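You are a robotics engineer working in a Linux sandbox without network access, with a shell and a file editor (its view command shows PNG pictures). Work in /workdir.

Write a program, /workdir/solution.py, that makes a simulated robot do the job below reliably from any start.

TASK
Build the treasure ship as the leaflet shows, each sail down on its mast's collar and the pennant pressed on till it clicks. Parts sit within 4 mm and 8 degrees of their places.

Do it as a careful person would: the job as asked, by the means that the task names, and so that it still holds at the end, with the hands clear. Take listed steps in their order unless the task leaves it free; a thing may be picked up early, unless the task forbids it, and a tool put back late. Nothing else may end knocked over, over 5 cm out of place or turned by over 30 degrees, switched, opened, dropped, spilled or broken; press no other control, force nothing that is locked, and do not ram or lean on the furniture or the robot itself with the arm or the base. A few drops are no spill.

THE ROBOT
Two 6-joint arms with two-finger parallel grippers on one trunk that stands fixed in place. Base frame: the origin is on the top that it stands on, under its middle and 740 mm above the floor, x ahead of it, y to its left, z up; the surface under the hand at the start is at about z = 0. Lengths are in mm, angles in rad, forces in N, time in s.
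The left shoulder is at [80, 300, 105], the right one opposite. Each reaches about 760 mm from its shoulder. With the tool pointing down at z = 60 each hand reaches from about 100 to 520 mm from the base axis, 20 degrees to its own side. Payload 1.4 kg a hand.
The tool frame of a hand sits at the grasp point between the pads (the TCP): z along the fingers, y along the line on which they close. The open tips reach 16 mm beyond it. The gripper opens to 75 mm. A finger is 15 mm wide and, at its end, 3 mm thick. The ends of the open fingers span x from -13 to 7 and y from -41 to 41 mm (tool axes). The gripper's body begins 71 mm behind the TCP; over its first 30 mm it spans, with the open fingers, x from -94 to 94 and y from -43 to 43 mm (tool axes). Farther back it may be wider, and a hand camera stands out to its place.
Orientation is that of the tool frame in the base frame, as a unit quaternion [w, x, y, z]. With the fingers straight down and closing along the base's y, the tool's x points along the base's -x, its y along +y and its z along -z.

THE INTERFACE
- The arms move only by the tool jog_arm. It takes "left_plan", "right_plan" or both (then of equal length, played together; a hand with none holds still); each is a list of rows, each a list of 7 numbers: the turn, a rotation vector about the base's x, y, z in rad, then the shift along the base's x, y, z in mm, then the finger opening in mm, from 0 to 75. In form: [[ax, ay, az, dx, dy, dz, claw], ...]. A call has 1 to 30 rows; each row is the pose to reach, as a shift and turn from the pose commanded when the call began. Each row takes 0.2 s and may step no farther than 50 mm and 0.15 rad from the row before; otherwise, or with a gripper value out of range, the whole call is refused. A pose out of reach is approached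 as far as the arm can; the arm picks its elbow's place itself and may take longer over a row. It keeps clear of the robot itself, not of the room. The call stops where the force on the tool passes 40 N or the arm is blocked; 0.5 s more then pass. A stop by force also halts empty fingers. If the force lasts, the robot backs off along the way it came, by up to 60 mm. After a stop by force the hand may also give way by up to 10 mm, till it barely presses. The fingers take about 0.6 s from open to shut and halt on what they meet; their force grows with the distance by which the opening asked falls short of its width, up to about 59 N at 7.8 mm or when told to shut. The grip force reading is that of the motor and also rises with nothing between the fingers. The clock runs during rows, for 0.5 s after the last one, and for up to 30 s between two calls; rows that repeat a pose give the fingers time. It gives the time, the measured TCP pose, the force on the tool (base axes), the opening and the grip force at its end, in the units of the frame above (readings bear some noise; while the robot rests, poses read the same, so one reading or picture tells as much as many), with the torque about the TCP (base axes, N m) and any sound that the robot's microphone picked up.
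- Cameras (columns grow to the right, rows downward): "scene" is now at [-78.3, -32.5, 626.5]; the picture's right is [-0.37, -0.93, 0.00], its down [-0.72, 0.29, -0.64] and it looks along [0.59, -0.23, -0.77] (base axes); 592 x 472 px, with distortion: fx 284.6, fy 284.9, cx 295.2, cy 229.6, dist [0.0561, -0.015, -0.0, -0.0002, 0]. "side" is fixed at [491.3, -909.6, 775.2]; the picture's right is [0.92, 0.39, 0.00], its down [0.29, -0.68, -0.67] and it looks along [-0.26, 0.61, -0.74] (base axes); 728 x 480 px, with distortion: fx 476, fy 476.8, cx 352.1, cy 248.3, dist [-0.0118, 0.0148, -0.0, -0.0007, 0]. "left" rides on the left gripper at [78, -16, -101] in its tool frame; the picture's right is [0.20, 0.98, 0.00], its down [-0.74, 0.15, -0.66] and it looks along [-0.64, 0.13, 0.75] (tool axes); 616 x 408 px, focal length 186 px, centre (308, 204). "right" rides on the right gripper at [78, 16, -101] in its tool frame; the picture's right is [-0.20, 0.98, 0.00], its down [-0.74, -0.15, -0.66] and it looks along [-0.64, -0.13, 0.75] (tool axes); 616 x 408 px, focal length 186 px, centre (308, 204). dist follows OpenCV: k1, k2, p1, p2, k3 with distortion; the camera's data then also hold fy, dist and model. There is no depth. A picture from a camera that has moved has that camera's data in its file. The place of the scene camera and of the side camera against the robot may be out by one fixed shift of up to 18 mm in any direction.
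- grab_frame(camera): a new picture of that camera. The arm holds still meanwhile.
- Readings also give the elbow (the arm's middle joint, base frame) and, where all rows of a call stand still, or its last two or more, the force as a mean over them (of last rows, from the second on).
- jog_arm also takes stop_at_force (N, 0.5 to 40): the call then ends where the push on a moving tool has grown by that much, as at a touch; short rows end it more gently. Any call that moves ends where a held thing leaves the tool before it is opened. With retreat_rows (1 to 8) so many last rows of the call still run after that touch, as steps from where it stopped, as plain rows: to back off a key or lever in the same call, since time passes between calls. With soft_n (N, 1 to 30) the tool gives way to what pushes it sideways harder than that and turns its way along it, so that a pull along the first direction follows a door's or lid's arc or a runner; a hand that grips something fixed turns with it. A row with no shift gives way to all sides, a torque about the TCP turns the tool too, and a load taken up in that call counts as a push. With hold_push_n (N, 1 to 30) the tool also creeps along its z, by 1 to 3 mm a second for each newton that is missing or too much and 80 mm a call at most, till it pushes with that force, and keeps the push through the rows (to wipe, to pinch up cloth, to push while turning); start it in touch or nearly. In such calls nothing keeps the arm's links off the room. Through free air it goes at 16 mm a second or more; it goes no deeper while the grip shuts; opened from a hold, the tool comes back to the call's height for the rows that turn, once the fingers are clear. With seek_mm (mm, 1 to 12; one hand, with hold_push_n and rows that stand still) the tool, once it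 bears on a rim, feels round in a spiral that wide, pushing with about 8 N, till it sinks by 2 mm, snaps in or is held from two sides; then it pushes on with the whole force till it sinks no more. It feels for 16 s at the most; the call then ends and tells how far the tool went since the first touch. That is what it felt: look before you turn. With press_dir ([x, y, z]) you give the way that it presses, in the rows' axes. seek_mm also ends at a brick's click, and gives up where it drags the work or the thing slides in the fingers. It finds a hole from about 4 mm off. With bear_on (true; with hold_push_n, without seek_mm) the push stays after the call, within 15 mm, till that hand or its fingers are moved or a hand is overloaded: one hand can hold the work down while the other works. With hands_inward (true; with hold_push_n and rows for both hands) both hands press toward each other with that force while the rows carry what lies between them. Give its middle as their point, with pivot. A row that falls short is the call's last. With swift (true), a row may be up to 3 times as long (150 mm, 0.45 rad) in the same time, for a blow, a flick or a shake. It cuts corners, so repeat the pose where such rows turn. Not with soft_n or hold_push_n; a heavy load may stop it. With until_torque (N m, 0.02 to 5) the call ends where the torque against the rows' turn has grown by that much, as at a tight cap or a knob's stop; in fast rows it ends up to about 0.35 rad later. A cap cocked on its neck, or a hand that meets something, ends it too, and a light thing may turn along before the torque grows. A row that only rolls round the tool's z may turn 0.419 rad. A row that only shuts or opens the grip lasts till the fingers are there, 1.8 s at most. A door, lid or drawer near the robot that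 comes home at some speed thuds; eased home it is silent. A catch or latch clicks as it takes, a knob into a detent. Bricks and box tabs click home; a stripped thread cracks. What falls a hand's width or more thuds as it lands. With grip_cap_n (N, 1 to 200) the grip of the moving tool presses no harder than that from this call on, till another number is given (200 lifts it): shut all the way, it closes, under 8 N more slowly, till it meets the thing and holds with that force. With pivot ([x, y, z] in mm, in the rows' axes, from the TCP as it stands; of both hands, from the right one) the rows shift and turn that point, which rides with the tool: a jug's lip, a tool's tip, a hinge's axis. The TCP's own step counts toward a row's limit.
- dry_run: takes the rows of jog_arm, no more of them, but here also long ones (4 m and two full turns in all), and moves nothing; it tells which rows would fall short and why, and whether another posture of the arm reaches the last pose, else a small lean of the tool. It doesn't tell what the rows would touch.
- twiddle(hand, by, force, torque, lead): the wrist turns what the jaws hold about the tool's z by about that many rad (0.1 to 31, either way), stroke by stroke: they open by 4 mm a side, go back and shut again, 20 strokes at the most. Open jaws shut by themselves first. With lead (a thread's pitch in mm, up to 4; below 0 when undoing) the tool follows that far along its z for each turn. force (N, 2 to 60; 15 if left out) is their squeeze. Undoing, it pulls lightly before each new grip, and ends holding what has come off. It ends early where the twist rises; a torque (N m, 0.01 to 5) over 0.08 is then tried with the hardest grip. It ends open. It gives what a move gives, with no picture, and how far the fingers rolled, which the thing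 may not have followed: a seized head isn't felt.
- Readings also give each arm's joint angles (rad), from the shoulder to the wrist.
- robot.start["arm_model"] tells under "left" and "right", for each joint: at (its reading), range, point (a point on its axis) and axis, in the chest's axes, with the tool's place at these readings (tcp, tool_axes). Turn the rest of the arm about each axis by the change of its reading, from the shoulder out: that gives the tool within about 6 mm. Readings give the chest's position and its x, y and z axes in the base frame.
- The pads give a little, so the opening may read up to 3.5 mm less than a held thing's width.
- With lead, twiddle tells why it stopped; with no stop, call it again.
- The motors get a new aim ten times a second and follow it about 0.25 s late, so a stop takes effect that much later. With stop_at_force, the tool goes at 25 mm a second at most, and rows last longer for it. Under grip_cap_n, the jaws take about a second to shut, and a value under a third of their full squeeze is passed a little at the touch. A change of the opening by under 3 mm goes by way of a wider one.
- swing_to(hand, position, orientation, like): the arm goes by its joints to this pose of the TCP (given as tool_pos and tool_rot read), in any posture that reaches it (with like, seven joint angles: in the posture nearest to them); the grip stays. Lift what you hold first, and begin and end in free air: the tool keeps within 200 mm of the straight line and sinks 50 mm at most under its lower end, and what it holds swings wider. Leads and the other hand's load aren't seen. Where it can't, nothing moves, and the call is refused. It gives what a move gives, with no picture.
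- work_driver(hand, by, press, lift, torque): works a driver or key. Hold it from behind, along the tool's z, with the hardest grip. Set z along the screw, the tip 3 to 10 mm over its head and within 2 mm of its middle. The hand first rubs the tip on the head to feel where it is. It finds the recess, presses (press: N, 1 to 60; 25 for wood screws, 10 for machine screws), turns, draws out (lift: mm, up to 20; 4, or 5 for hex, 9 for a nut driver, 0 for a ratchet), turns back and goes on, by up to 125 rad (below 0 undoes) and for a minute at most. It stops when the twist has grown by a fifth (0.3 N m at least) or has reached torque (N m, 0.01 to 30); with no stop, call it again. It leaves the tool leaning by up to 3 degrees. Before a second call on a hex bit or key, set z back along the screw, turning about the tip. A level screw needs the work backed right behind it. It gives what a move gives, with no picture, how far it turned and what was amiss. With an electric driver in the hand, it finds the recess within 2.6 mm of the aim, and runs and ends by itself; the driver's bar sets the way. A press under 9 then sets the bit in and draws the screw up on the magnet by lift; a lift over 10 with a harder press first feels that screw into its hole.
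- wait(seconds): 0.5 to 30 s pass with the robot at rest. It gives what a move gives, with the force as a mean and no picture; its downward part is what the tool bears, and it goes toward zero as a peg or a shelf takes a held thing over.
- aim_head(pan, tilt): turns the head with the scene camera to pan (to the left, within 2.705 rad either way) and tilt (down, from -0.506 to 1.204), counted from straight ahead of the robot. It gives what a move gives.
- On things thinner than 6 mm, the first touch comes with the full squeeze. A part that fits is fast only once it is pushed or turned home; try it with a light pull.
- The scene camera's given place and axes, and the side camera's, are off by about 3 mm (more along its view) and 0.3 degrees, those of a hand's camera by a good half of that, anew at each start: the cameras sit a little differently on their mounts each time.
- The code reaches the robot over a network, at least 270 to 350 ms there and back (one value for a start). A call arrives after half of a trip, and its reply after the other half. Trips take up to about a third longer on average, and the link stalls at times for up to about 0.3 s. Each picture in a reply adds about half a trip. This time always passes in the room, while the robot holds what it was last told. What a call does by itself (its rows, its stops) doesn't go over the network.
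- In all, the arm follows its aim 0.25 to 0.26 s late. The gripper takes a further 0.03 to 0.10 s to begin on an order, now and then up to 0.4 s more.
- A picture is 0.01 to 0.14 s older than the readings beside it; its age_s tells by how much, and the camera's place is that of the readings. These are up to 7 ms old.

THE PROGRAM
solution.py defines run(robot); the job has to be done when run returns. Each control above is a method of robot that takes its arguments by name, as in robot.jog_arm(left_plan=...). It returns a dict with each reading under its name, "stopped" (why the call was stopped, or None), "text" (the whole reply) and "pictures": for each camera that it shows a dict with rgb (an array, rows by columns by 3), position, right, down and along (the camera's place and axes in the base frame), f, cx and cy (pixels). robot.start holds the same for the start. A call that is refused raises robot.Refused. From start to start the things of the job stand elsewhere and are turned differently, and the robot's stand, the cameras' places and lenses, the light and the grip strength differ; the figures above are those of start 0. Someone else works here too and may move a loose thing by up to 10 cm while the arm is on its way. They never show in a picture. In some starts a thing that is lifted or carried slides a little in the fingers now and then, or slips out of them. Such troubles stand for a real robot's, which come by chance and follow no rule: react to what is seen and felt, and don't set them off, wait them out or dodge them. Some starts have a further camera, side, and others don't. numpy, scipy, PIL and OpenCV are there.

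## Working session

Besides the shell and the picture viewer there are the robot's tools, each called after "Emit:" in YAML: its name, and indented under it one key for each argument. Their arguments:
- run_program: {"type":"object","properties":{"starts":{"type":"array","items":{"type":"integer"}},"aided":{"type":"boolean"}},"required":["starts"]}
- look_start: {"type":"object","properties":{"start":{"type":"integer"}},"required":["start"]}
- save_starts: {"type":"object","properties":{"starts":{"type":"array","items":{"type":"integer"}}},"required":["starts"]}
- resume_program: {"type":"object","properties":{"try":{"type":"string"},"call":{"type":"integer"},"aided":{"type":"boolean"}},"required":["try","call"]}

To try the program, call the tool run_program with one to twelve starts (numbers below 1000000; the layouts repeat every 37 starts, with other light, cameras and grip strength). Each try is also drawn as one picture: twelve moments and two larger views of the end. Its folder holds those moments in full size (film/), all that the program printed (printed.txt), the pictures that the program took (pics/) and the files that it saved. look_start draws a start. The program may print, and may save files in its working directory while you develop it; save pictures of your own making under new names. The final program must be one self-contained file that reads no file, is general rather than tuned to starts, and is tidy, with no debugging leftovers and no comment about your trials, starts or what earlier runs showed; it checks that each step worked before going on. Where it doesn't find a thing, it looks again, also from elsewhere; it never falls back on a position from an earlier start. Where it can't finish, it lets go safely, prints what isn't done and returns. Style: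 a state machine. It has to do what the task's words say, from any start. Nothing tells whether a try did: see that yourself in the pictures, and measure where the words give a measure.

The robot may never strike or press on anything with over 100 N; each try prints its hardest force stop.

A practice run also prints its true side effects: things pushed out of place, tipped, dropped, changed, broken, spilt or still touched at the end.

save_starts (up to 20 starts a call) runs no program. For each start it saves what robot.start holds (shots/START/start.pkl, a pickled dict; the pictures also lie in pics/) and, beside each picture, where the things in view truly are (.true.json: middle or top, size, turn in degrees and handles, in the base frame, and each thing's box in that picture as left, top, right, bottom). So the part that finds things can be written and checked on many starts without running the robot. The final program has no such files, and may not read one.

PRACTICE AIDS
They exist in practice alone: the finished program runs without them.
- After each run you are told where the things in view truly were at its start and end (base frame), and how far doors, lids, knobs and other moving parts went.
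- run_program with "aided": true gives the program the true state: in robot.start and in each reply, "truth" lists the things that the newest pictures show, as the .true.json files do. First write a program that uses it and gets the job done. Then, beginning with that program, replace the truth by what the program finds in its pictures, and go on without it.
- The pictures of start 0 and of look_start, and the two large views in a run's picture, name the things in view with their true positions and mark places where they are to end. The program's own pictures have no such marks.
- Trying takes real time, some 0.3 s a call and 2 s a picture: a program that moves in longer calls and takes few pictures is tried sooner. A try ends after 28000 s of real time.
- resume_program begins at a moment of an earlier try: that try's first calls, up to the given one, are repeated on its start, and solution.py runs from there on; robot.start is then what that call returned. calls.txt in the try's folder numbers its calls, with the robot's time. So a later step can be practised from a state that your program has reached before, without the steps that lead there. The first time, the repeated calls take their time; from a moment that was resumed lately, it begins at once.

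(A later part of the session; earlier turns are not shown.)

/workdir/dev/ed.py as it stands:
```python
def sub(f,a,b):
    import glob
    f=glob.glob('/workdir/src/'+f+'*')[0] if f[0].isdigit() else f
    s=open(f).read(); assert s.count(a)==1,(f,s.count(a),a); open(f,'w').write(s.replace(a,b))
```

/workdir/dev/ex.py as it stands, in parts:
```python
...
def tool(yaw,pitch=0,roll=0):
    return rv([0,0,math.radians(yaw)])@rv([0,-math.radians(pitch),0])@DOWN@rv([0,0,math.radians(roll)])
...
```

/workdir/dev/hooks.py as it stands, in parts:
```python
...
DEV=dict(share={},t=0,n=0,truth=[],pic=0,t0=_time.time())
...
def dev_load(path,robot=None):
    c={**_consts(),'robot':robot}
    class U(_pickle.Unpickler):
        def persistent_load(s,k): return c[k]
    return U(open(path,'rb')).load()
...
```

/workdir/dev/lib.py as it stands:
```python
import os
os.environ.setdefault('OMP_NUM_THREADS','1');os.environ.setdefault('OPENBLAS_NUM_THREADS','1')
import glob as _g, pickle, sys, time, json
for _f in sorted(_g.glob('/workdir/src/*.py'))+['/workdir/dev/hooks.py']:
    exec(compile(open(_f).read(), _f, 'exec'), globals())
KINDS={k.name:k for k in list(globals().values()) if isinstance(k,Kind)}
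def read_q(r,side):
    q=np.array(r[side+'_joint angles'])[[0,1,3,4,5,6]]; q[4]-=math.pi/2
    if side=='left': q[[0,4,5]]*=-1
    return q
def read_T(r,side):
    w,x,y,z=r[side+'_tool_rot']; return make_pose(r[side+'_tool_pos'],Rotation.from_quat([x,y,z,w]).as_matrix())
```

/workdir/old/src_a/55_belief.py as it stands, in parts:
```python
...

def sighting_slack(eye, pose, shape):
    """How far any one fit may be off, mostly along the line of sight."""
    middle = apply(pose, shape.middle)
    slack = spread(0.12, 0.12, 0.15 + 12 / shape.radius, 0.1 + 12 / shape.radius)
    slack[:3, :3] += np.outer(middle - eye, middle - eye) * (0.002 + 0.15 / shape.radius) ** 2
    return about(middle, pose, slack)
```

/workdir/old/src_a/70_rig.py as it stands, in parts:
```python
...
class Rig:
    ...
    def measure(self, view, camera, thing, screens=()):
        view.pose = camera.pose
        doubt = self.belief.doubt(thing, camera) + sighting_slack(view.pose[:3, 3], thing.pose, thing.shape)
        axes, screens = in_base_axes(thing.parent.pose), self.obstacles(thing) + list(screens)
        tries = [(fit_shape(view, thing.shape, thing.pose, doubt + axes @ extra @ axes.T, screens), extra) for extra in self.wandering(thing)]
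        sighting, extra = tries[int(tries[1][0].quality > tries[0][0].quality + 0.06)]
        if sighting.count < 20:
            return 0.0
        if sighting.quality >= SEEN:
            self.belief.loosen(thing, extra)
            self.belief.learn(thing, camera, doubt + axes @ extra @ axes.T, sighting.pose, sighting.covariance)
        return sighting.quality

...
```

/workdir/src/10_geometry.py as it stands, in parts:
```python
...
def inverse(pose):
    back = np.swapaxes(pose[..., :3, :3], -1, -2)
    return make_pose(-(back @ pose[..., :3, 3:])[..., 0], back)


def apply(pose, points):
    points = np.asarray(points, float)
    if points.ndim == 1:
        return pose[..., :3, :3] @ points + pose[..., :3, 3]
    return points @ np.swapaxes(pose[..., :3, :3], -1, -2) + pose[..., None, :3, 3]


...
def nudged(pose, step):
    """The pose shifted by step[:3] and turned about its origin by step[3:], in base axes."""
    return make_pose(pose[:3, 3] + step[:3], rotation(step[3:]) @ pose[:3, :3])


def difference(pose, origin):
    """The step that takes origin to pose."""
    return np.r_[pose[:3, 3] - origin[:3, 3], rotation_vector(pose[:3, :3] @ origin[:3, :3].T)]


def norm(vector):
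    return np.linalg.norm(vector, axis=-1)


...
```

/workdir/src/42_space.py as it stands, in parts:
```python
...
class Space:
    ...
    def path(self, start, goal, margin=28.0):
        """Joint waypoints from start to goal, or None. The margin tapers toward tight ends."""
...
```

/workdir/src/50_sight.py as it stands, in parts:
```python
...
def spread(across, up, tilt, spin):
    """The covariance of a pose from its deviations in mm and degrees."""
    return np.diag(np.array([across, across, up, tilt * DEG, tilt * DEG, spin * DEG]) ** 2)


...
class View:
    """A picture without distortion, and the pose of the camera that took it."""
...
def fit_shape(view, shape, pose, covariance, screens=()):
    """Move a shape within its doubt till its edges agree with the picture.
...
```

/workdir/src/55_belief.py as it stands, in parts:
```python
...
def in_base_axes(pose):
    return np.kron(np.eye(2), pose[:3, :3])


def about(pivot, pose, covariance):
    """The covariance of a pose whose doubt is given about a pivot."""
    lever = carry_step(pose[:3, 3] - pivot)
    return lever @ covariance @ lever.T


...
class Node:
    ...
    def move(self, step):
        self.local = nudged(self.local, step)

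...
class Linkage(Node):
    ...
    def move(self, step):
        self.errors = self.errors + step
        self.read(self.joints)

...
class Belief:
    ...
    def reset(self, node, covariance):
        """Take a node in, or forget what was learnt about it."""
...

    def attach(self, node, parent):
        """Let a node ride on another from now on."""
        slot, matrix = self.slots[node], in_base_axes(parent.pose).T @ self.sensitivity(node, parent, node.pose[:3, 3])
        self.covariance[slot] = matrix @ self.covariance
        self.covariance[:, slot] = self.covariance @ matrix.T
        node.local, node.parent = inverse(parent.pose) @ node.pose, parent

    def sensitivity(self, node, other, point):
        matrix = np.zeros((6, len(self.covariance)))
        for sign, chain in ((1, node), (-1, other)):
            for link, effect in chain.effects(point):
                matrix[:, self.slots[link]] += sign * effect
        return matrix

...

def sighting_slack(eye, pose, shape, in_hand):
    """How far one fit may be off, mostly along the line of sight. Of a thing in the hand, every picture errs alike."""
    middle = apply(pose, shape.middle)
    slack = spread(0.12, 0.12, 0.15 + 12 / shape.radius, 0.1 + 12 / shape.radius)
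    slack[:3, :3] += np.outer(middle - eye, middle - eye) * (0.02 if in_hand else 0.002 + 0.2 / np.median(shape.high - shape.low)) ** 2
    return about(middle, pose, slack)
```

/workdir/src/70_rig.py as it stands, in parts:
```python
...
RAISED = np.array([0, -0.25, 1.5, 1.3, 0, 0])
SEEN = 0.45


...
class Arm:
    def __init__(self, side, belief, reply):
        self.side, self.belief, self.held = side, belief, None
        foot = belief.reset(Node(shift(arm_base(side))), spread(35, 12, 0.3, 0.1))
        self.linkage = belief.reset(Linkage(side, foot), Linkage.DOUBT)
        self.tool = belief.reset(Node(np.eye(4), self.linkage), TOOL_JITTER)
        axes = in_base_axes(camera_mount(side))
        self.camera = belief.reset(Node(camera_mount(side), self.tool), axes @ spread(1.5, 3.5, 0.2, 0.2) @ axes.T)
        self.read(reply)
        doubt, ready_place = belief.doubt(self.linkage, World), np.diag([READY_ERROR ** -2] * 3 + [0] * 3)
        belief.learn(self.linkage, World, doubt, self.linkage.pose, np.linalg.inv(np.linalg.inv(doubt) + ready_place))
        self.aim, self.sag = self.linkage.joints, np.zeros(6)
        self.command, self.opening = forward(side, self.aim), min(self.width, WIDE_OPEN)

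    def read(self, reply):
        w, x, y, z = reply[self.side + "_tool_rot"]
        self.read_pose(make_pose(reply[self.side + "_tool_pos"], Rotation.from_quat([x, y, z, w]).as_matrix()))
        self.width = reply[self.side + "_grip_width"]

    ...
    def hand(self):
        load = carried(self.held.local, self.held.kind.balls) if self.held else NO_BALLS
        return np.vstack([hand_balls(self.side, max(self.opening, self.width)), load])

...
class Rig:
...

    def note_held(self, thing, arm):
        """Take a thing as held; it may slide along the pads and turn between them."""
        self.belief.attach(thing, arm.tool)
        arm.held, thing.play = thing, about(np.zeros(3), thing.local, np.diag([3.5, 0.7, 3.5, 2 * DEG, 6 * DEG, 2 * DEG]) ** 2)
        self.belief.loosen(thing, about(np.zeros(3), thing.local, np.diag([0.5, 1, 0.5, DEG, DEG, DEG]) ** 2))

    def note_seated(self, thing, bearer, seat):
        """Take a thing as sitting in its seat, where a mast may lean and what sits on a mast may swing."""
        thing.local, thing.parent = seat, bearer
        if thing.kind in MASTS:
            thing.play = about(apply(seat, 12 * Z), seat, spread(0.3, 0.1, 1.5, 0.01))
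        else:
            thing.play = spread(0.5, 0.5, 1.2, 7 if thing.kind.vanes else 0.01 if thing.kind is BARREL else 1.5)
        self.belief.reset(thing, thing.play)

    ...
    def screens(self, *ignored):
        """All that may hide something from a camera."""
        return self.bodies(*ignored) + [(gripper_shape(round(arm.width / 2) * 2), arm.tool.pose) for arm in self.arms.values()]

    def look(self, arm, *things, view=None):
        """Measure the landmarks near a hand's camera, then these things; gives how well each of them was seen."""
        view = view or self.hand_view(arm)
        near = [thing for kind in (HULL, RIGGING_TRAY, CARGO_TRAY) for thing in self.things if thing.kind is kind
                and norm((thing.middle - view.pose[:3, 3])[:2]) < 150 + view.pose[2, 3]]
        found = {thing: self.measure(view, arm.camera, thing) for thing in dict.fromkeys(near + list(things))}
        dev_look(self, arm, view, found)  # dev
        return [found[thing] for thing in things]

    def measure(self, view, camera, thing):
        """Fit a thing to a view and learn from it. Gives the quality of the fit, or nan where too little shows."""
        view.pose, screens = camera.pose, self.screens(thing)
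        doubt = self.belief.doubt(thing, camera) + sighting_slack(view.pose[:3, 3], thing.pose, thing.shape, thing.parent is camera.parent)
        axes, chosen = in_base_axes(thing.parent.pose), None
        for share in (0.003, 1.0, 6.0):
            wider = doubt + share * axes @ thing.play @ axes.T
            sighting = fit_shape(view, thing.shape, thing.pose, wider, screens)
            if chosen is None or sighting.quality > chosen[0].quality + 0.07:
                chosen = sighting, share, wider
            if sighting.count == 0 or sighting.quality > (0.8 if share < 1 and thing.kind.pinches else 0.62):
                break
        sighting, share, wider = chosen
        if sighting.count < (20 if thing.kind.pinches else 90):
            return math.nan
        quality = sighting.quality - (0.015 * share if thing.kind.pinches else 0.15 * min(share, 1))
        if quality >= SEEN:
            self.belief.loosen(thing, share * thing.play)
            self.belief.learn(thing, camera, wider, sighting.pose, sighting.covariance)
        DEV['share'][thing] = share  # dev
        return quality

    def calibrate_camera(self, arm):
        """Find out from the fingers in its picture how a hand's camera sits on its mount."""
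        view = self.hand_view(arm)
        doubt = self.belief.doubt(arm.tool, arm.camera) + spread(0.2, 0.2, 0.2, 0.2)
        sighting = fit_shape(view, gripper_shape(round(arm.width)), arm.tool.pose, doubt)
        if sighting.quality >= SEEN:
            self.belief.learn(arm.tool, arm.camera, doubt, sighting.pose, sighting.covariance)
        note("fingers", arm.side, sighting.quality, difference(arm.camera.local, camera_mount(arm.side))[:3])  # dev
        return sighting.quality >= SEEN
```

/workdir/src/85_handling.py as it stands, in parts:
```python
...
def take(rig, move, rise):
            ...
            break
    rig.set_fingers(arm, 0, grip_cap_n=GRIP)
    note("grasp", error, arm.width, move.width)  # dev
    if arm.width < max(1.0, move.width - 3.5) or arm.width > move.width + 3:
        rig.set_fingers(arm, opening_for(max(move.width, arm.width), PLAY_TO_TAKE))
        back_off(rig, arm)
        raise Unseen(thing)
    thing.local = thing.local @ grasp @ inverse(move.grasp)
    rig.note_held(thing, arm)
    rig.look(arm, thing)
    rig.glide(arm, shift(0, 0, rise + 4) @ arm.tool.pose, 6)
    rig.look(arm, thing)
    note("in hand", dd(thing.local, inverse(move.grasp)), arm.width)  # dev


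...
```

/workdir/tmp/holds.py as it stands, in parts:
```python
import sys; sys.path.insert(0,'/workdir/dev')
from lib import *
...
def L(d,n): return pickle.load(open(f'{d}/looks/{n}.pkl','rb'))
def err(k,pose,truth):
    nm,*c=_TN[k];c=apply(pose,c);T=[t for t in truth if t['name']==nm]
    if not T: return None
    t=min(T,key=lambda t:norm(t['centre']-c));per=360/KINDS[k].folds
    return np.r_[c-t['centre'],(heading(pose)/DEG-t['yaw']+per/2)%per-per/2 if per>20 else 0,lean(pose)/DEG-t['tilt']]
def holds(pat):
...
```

```bash
cd /workdir; cp -r src old/src_017; cat > tmp/e.py <<'EOF'
import sys; sys.path.insert(0,'/workdir/dev')
from ed import sub
s=open('/workdir/src/55_belief.py').read()
a=s.index("    def attach(self"); b=s.index("    def sensitivity(")
s=s[:a]+s[b:]
a=s.index("def sighting_slack")
s=s[:a]+'''def sighting_slack(eye, pose, shape):
    """How far one fit may be off, mostly along the line of sight."""
    middle = apply(pose, shape.middle)
    slack = spread(0.12, 0.12, 0.15 + 12 / shape.radius, 0.1 + 12 / shape.radius)
    slack[:3, :3] += np.outer(middle - eye, middle - eye) * (0.002 + 0.2 / np.median(shape.high - shape.low)) ** 2
    return about(middle, pose, slack)


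class Evidence:
    """What the picture of a sighting tells by itself, trusted only so far."""

    def __init__(self, sighting, pose, doubt, trust):
        known = np.linalg.inv(sighting.covariance)
        self.matrix, self.vector = trust * (known - np.linalg.inv(doubt)), trust * known @ difference(sighting.pose, pose)

    def weighed(self, doubt):
        """Given this doubt beforehand: the picture's log likelihood, the step that it calls for, and the doubt left."""
        left = np.linalg.inv(np.linalg.inv(doubt) + self.matrix)
        step = left @ self.vector
        return (step @ self.vector + np.linalg.slogdet(left)[1] - np.linalg.slogdet(doubt)[1]) / 2, step, left
'''
open('/workdir/src/55_belief.py','w').write(s)
s=open('/workdir/src/70_rig.py').read()
a=s.index("    def note_held(self"); b=s.index("    def note_seated(")
s=s[:a]+'''    def note_held(self, thing, arm, grasp):
        """Take a thing as held. The pads have squared it up; it may yet slide along them and turn between them."""
        error = difference(inverse(arm.tool.pose) @ thing.pose @ grasp, np.eye(4))
        thing.local, thing.parent = nudged(np.eye(4), error * (1, 0, 1, 0, 1, 0)) @ inverse(grasp), arm.tool
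        thing.play, axes = about(np.zeros(3), thing.local, SLIP), in_base_axes(thing.local)
        rolled = axes @ spread(0, 0, 0, 7 * (thing.kind is PENNANT)) @ axes.T
        arm.held, arm.grip = thing, Grip(thing.local, about(np.zeros(3), thing.local, SQUARED_UP) + rolled, False)
        self.belief.reset(thing, arm.grip.doubt)

'''+s[b:]
open('/workdir/src/70_rig.py','w').write(s)
sub('70','SEEN = 0.45\n','''SEEN, GONE = 0.45, 0.22  # Qualities of a fit.
SQUARED_UP = np.diag([0.7, 0.4, 0.7, 0.5 * DEG, 0.8 * DEG, 0.5 * DEG]) ** 2
SLIP = np.diag([3.5, 0.15, 3.5, 0.5 * DEG, 6 * DEG, 0.5 * DEG]) ** 2
Grip = namedtuple("Grip", "local doubt slipped")  # How a thing was last known to sit in the hand.
''')
sub('70','self.side, self.belief, self.held = side, belief, None','self.side, self.belief, self.held, self.grip = side, belief, None, None')
sub('70',', thing.shape, thing.parent is camera.parent)',', thing.shape)')
sub('70','''        found = {thing: self.measure(view, arm.camera, thing) for thing in dict.fromkeys(near + list(things))}
''','''        found = {thing: self.measure_held(view, arm) if thing is arm.held else self.measure(view, arm.camera, thing)
                 for thing in dict.fromkeys(near + list(things))}
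''')
sub('70','''    def calibrate_camera(''','''    def measure_held(self, view, arm):
        """Fit what a hand holds to its own camera's view. All such views err alike, so each replaces the last."""
        thing, grip, axes, chosen = arm.held, arm.grip, in_base_axes(arm.tool.pose), None
        view.pose, thing.local = arm.camera.pose, grip.local
        for share in (0.03, 1.0, 6.0):
            doubt = axes @ (grip.doubt + share * thing.play) @ axes.T
            sighting = fit_shape(view, thing.shape, thing.pose, doubt, self.screens(thing))
            if chosen is None or sighting.quality + sighting.telltale > 1.2 * (chosen.quality + chosen.telltale) + 0.04:
                chosen, evidence = sighting, Evidence(sighting, thing.pose, doubt, TRUST)
            if sighting.count == 0 or sighting.quality + sighting.telltale > 1.45:
                break
        if chosen.count < 20:
            return math.nan
        if chosen.quality >= SEEN:
            firm, slid = (evidence.weighed(axes @ (grip.doubt + share * thing.play) @ axes.T) for share in (0, 1.5))
            slipped = slid[0] > firm[0] + 1.5
            DEV['odds'] = slid[0] - firm[0]; DEV['share'][thing] = float(slipped)  # dev
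            _, step, doubt = slid if slipped else firm
            thing.move(axes.T @ step)
            self.belief.reset(thing, axes.T @ doubt @ axes)
            if slipped:
                arm.grip = Grip(thing.local, axes.T @ doubt @ axes, True)
        return chosen.quality

    def calibrate_camera(''')
sub('70','Grip = namedtuple','TRUST = 0.008  # The weight of a picture of a thing in the hand.\nGrip = namedtuple')
sub('85','rig.note_held(thing, arm)','rig.note_held(thing, arm, move.grasp)')
EOF
python tmp/e.py; cat > tmp/holds2.py <<'EOF'
import sys; sys.path.insert(0,'/workdir/tmp')
from holds import *
import lib
lib.TRUST=float(os.environ.get('TRUST',0.008))
R={}
for h in holds(sys.argv[1]+'*'):
    job,_=dev_load(f"{h['d']}/states/{h['fit']}.pkl");th=job.move.thing;k=th.kind.name;rig=job.rig;arm=job.move.arm
    a,b=L(h['d'],h['pre'][-1]),L(h['d'],h['post'][0])
    rig.things=[th];rig.arms={arm.side:arm}
    def place(x):
        arm.tool.parent=World;arm.tool.local=x['tool'];arm.camera.local=inverse(x['tool'])@x['pose'];arm.width=x['width']
    place(b);th.parent=World;p=a['things'][-1][1]
    nom=inverse(job.move.grasp)
    th.local=min((p@s for s in th.kind.symmetries),key=lambda q:norm(difference(q,b['tool']@nom)[3:]))
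    rig.note_held(th,arm,job.move.grasp);pre=th.local;odds=[]
    for n in h['post']:
        c=L(h['d'],n);place(c);pic=dict(c['pic']);pic['rgb']=cv2.imdecode(pic['rgb'],1)
        DEV['odds']=np.nan
        q=rig.measure_held(View(pic),arm);odds.append(DEV['odds'])
    eh=err('hull',c['things'][0][1],c['truth'])
    if eh is None: continue
    E=[err(k,p,c['truth']) for p in(c['tool']@pre,th.pose,c['things'][-1][1])]
    if E[0] is None: continue
    E=np.array(E)-eh*[1,1,1,1,0];R.setdefault(k,[]).append(E)
    if arm.grip.slipped or norm(E[1,:3])>2.5 or np.abs(E[1,3:]).max()>2.5: print(h['d'][-2:],h['n'],k,np.array(odds),'pre',E[0],'new',E[1])
for k,v in R.items():
    v=np.array(v);print('%-11s'%k,len(v),*[('pre','new','old')[i]+str(np.sqrt((np.c_[norm(v[:,i,:2]),v[:,i,2:]]**2).mean(0))) for i in range(3)])
EOF
time python tmp/holds2.py 017
```

```text
16 191 cabin [-2.8 -2.9 -2.7 -2.8 -2.7 -2.6] pre [ 2.5 -1.5 -0.6  0.4  0.1] new [ 2.4 -1.4 -0.6  0.4  0.2]
16 268 rudder [ nan -1.7 -1.7 -1.7 -1.7 -1.7] pre [-2.   0.5  3.8 -0.4 -0.2] new [-2.   0.5  3.8 -0.5 -0.2]
t2 174 barrel [ nan -1.9 -2.  -2.  -2. ] pre [ 2.5 -0.4 -1.4  0.2 -1.4] new [ 2.5 -0.5 -1.3  0.2 -1.5]
t2 795 pennant [-1.9 -1.8 -1.9 -1.8 -1.8 -1.8 -1.8] pre [ 1.6 -0.  -2.5  0.7 -1.8] new [ 1.5  0.  -2.3  1.1 -1.9]
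21 239 roof [-2.2 -2.2 -1.1 -1.  -1. ] pre [ 2.4 -1.2  2.6  0.4  1.3] new [ 1.6 -1.3  2.1  0.5  1.3]
21 341 rudder [-1.8 -1.8 -1.3 -1.5 -1.5 -1.5 -1.3] pre [-0.9 -0.2  3.4 -0.1 -0.2] new [-0.8  0.1  3.4 -0.2 -0.4]
21 507 tall mast [-2.5 -2.7 -2.8 -2.8 -2.8 -2.8] pre [ 0.5  2.2 -1.7  0.3 -0.8] new [ 0.5  2.  -1.7  0.3 -0.6]
21 742 large sail [-2.4 -2.4 -2.3 -2.3 -2.3] pre [-0.2  2.9  0.5  0.8 -0.5] new [-0.3  2.9  0.4  0.7 -0.4]
21 815 pennant [-1.8 -1.6 -1.9 -1.7 -1.7 -1.9] pre [-4.3  0.8  0.7 12.9  0.3] new [-5.   0.2  0.8 16.6  0.4]
32 100 barrel [-2.  -2.  -2.1 -2.1 -2.1 -2.1] pre [ 1.8  0.4 -2.4 -0.6 -0.1] new [ 1.8  0.5 -2.3 -0.6 -0.1]
36 332 rudder [ nan  nan  nan  nan -1.5 -1.4  nan] pre [  1.9  30.3  -0.2 -32.  -68.5] new [  1.9  30.3  -0.2 -32.  -68.5]
36 780 pennant [-1.5 -1.5 -1.5 -1.5 -1.5] pre [ 2.2 -1.2 -1.7  0.4 -0.7] new [ 2.4 -1.2 -1.4 -0.2 -0.6]
t4 581 large sail [-2.4 -2.5 -2.4 -2.4 -2.4 -2.5] pre [ 0.3  2.  -2.2  0.4  0.6] new [ 0.2  1.9 -2.   0.4  0.7]
t8 164 chest [-2.3 -2.3  2.7 -2.2 -2.2 -2.2 -2.2] pre [-0.4  0.3  4.9  0.  -1. ] new [-0.6 -1.5  2.2  0.  -0.8]
t9 178 roof [-2.7 -2.7  6.  -2.4 -2.4 -2.4] pre [0.4 0.1 5.  0.1 2.5] new [-1.2  0.1  1.5  0.1  0.4]
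barrel      15 pre[1.2 0.9 0.3 0.7] new[1.2 0.8 0.3 0.7] old[1.2 0.9 0.3 0.9]
chest       8 pre[1.2 1.8 0.3 0.5] new[1.3 1.  0.3 0.5] old[1.1 0.9 0.9 1.2]
cabin       8 pre[1.4 0.6 0.4 0.5] new[1.3 0.6 0.4 0.5] old[1.  0.8 0.4 0.4]
roof        9 pre[1.3 1.9 0.4 1. ] new[1.2 1.  0.4 0.6] old[1.1 0.4 1.7 1.2]
rudder      8 pre[10.8  1.9 11.3 24.2] new[10.8  1.9 11.3 24.2] old[11.8  2.8 11.8 25.8]
short mast  16 pre[0.9 0.7 0.3 1. ] new[0.9 0.7 0.3 1.1] old[1.8 0.7 0.3 1.3]
tall mast   8 pre[1.3 1.1 0.3 0.5] new[1.3 1.  0.3 0.5] old[1.4 1.1 0.3 0.8]
small sail  15 pre[1.4 0.7 0.5 0.5] new[1.4 0.6 0.5 0.5] old[1.7 0.8 0.5 0.7]
large sail  8 pre[1.7 1.2 0.6 0.8] new[1.7 1.2 0.5 0.8] old[1.6 1.1 0.5 0.6]
pennant     6 pre[2.5 1.3 5.3 0.9] new[2.7 1.2 6.8 0.9] old[2.6 1.3 1.6 1.2]
real	0m31.052s
user	0m29.911s
sys	0m0.656s
```

```bash
cd /workdir; (TRUST=0.025 python tmp/holds2.py 017 > tmp/h1.txt &  TRUST=0.07 python tmp/holds2.py 017 > tmp/h2.txt; wait); tail -10 tmp/h1.txt; grep -E "pennant|rudder|chest|roof" tmp/h1.txt | head -12;  cat tmp/h2.txt
```

```text
barrel      15 pre[1.2 0.9 0.3 0.7] new[1.2 0.8 0.3 0.7] old[1.2 0.9 0.3 0.9]
chest       8 pre[1.2 1.8 0.3 0.5] new[1.2 0.9 0.2 0.5] old[1.1 0.9 0.9 1.2]
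cabin       8 pre[1.4 0.6 0.4 0.5] new[1.3 0.7 0.3 0.5] old[1.  0.8 0.4 0.4]
roof        9 pre[1.3 1.9 0.4 1. ] new[1.1 0.9 0.4 0.6] old[1.1 0.4 1.7 1.2]
rudder      8 pre[10.8  1.9 11.3 24.2] new[10.8  1.9 11.3 24.2] old[11.8  2.8 11.8 25.8]
short mast  16 pre[0.9 0.7 0.3 1. ] new[1.2 0.9 0.3 2.1] old[1.8 0.7 0.3 1.3]
tall mast   8 pre[1.3 1.1 0.3 0.5] new[1.2 1.  0.3 0.5] old[1.4 1.1 0.3 0.8]
small sail  15 pre[1.4 0.7 0.5 0.5] new[1.4 0.6 0.5 0.5] old[1.7 0.8 0.5 0.7]
large sail  8 pre[1.7 1.2 0.6 0.8] new[1.7 1.1 0.5 0.7] old[1.6 1.1 0.5 0.6]
pennant     6 pre[2.5 1.3 5.3 0.9] new[2.7 1.1 7.  0.9] old[2.6 1.3 1.6 1.2]
16 268 rudder [ nan -2.6 -2.6 -2.6 -2.6 -2.6] pre [-2.   0.5  3.8 -0.4 -0.2] new [-2.   0.6  3.7 -0.5 -0.2]
t2 795 pennant [-2.5 -2.3 -2.4 -2.4 -2.4 -2.4 -2.4] pre [ 1.6 -0.  -2.5  0.7 -1.8] new [ 1.4  0.  -2.2  1.9 -1.9]
21 239 roof [-2.7 -3.  -1.  -0.9 -0.9] pre [ 2.4 -1.2  2.6  0.4  1.3] new [ 1.3 -1.4  1.9  0.5  1.2]
21 341 rudder [-2.7 -2.7 -1.8 -2.  -2.  -2.  -1.9] pre [-0.9 -0.2  3.4 -0.1 -0.2] new [-0.7  0.3  3.3 -0.2 -0.6]
21 815 pennant [-2.5 -2.4 -2.5 -2.5 -2.6 -2.6] pre [-4.3  0.8  0.7 12.9  0.3] new [-5.1  0.1  0.9 17.   0.5]
36 332 rudder [ nan  nan  nan  nan -2.2 -2.1  nan] pre [  1.9  30.3  -0.2 -32.  -68.5] new [  1.9  30.3  -0.2 -32.  -68.5]
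36 780 pennant [-1.8 -1.7 -1.7 -1.7 -1.7] pre [ 2.2 -1.2 -1.7  0.4 -0.7] new [ 2.4 -1.2 -1.2 -0.  -0.6]
t8 164 chest [-3.1 -3.1  4.2 -3.3 -3.3 -3.3 -3.3] pre [-0.4  0.3  4.9  0.  -1. ] new [-0.6 -1.3  2.   0.  -0.9]
t9 178 roof [-3.6 -3.6  9.6 -3.7 -3.7 -3.7] pre [0.4 0.1 5.  0.1 2.5] new [-0.7  0.1  0.8  0.   0.4]
chest       8 pre[1.2 1.8 0.3 0.5] new[1.2 0.9 0.2 0.5] old[1.1 0.9 0.9 1.2]
roof        9 pre[1.3 1.9 0.4 1. ] new[1.1 0.9 0.4 0.6] old[1.1 0.4 1.7 1.2]
rudder      8 pre[10.8  1.9 11.3 24.2] new[10.8  1.9 11.3 24.2] old[11.8  2.8 11.8 25.8]
16 133 chest [-3.8 -3.8 -3.3 -3.3  3.1  5.3 -4.5] pre [ 0.8 -0.3 -0.4 -0.3  0.6] new [-0.3 -0.1  0.4 -0.1 -0.9]
16 268 rudder [ nan -3.4 -3.4 -3.4 -3.3 -3.4] pre [-2.   0.5  3.8 -0.4 -0.2] new [-2.   0.6  3.7 -0.6 -0.3]
t2 174 barrel [ nan -2.9 -3.3 -3.3 -3. ] pre [ 2.5 -0.4 -1.4  0.2 -1.4] new [ 2.4 -0.6 -1.2  0.2 -1.6]
t2 536 short mast [13.7 -2.3  0.7  1.3  1.5  1.6] pre [-0.5  0.3 -0.3  0.1 -0.1] new [ 1.4  0.9 -1.1  0.1  3.2]
t2 795 pennant [-3.1 -2.7 -2.9 -2.9 -2.9 -2.8 -2.9] pre [ 1.6 -0.  -2.5  0.7 -1.8] new [ 1.3 -0.  -2.1  2.7 -1.9]
21 239 roof [-2.7 -3.7 -1.  -0.6 -0.7] pre [ 2.4 -1.2  2.6  0.4  1.3] new [ 1.1 -1.4  1.8  0.6  0.9]
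21 341 rudder [-3.4 -3.5 -2.3 -2.2 -2.2 -2.2 -2.3] pre [-0.9 -0.2  3.4 -0.1 -0.2] new [-0.6  0.6  3.3 -0.2 -0.9]
21 460 short mast [-3.8 -3.3 -3.5 -3.8 -2.   6.9] pre [ 0.2  1.  -1.2  0.2  0.6] new [ 1.6  3.6 -3.2  0.2  6.3]
21 507 tall mast [-3.3 -3.8 -4.  -3.9 -3.9 -3.9] pre [ 0.5  2.2 -1.7  0.3 -0.8] new [ 0.4  1.9 -1.6  0.3 -0.6]
21 742 large sail [-4.  -4.1 -3.9 -4.  -4. ] pre [-0.2  2.9  0.5  0.8 -0.5] new [-0.4  2.9  0.4  0.6 -0.4]
21 815 pennant [-3.  -3.  -2.9 -3.2 -3.2 -3.1] pre [-4.3  0.8  0.7 12.9  0.3] new [-5.1 -0.   1.  17.1  0.6]
32 100 barrel [-3.2 -3.3 -3.3 -3.4 -3.4 -3.4] pre [ 1.8  0.4 -2.4 -0.6 -0.1] new [ 1.8  0.6 -2.2 -0.6 -0.2]
36 332 rudder [ nan  nan  nan  nan -2.7 -2.5  nan] pre [  1.9  30.3  -0.2 -32.  -68.5] new [  1.9  30.3  -0.2 -32.  -68.5]
36 780 pennant [-2.1 -2.  -2.  -2.  -1.9] pre [ 2.2 -1.2 -1.7  0.4 -0.7] new [ 2.3 -1.3 -1.1  0.6 -0.5]
t4 581 large sail [-4.1 -4.2 -4.1 -4.2 -4.1 -4.3] pre [ 0.3  2.  -2.2  0.4  0.6] new [ 0.2  1.8 -1.9  0.2  0.8]
t8 164 chest [-3.8 -3.7  4.8 -4.6 -4.5 -4.5 -4.5] pre [-0.4  0.3  4.9  0.  -1. ] new [-0.6 -1.2  1.9  0.1 -1. ]
t9 178 roof [-4.4 -4.3 12.1 -5.1 -5.1 -5.1] pre [0.4 0.1 5.  0.1 2.5] new [-0.1  0.2  0.3 -0.1  0.4]
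barrel      15 pre[1.2 0.9 0.3 0.7] new[1.2 0.8 0.3 0.6] old[1.2 0.9 0.3 0.9]
chest       8 pre[1.2 1.8 0.3 0.5] new[1.1 0.9 0.2 0.5] old[1.1 0.9 0.9 1.2]
cabin       8 pre[1.4 0.6 0.4 0.5] new[1.1 0.7 0.3 0.5] old[1.  0.8 0.4 0.4]
roof        9 pre[1.3 1.9 0.4 1. ] new[1.  0.8 0.4 0.5] old[1.1 0.4 1.7 1.2]
rudder      8 pre[10.8  1.9 11.3 24.2] new[10.8  1.9 11.3 24.2] old[11.8  2.8 11.8 25.8]
short mast  16 pre[0.9 0.7 0.3 1. ] new[1.3 1.  0.3 2. ] old[1.8 0.7 0.3 1.3]
tall mast   8 pre[1.3 1.1 0.3 0.5] new[1.2 1.  0.3 0.6] old[1.4 1.1 0.3 0.8]
small sail  15 pre[1.4 0.7 0.5 0.5] new[1.4 0.6 0.5 0.5] old[1.7 0.8 0.5 0.7]
large sail  8 pre[1.7 1.2 0.6 0.8] new[1.7 1.1 0.5 0.7] old[1.6 1.1 0.5 0.6]
pennant     6 pre[2.5 1.3 5.3 0.9] new[2.7 1.1 7.1 0.9] old[2.6 1.3 1.6 1.2]
```

```bash
cd /workdir; W=170 ./lg 017_21 60 100 | grep -v sag | head -48; cat tmp/moves.py
```

```text
60/196 look l | cargo 0.68 
60/196 found barrel 1.21 e2.1,-0.4,0.0 y0 t0/0 z8
62/201 look l | cargo 0.83 
62/201 found rudder 1.25 e2.6,-1.5,0.0 y-1 t1/1 z7
65/210 look r | rig 0.87 
67/215 look r
67/215 found small sail 1.23 e4.0,-2.1,0.0 y-0 t0/0 z0
67/215 STATE choose None
67/215 ===== move barrel right cost 4.2 w 20 at [-1.5 0. 32. ] [ 0. 0. -1.] pitch [0, 0] from [223. -8. 0.] LAST [381. -35. 30.] 140
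67/215 STATE fetch port barrel
69/226 look r | hull 0.09 e73.0,-58.6,-0.0 y3 t0/0 z0 | barrel 0.49 e2.4,-0.8,0.0 y0 t0/0 z0
71/230 look r | hull 0.08 e73.0,-58.6,-0.0 y3 t0/0 z0 | barrel 0.48 e2.4,-0.8,0.0 y0 t0/0 z0
73/234 look r | hull 0.00** e73.0,-58.6,-0.0 y3 t0/0 z0 | barrel 0.52 e2.4,-0.7,0.0 y0 t0/0 z0
75/238 look r | hull 0.19 e73.0,-58.6,-0.0 y3 t0/0 z0 | barrel 0.58 e2.5,-0.7,0.0 y0 t0/0 z0
76/240 grasp [ 0.2 -1.5 -0.2] 18.6 20
77/240 look r | hull 0.18 e73.0,-58.6,-0.0 y3 t0/0 z0 | barrel 0.68 e1.7,-0.6,0.4 y0 t1/1 z0
79/244 look r | hull 0.10 e73.0,-58.6,-0.0 y3 t0/0 z0 | barrel 0.67 e1.5,-1.5,0.3 y0 t2/2 z31
79/244 in hand [ 0.1 0.7 -0.7 -1.6 -0.6 0.2] 18.6
79/244 STATE fit port barrel
81/248 look r | hull 0.01** e72.0,-58.6,-0.0 y2 t0/0 z0 | rig 0.87 | barrel 0.67 e1.3,-0.4,1.1 y0 t1/2 z56
83/251 look r | hull 0.04** e72.0,-58.6,-0.0 y2 t0/0 z0 | rig 0.86 | barrel 0.71 e0.2,-0.2,1.6 y0 t0/1 z50
83/251 SETBACK the hull isn't seen where it should be
83/251 STATE recover port barrel
87/262 look r | rig 0.77 | barrel 0.78 e2.6,-2.6,-0.3 y0 t2/1 z40
89/266 look r | rig 0.80 | barrel 0.76 e1.8,-2.2,0.6 y0 t0/1 z16
90/269 lower 2 [-0. -0. 1.4 0.2 -0. 0.1]
91/272 lower -5 [ 1.6 -0.9 -0.2 -0.2 -0.4 0.1]
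95/279 look r | rig 0.78 | barrel 0.63 e2.1,-2.2,-0.0 y0 t0/0 z0
97/285 look r | hull 0.10 e72.0,-58.7,-0.0 y2 t0/0 z0
99/290 look r | hull 0.09 e72.0,-58.7,-0.0 y2 t0/0 z0
# true moves of things between looks while not held
import sys,glob,pickle,os,numpy as np
for run in sys.argv[1:]:
    d=f'/workdir/runs/{run.replace("_","_start")}/looks';last={};out=[]
    for n in sorted(int(f[:-4]) for f in os.listdir(d)):
        for t in pickle.load(open(f'{d}/{n}.pkl','rb'))['truth']:
            if any(k in t['name'] for k in('hull','tray','leaflet')):
                p=np.r_[t['centre'][:2],t['yaw']];k=t['name'].split()[1 if 'leaf' not in t['name'] else 2]
                if k in last and np.abs(p-last[k][1]).max()>1.5: out.append(f'{k}@{last[k][0]}-{n}{(p-last[k][1]).round().astype(int)}')
                last[k]=(n,p)
    print(run,*out)
```

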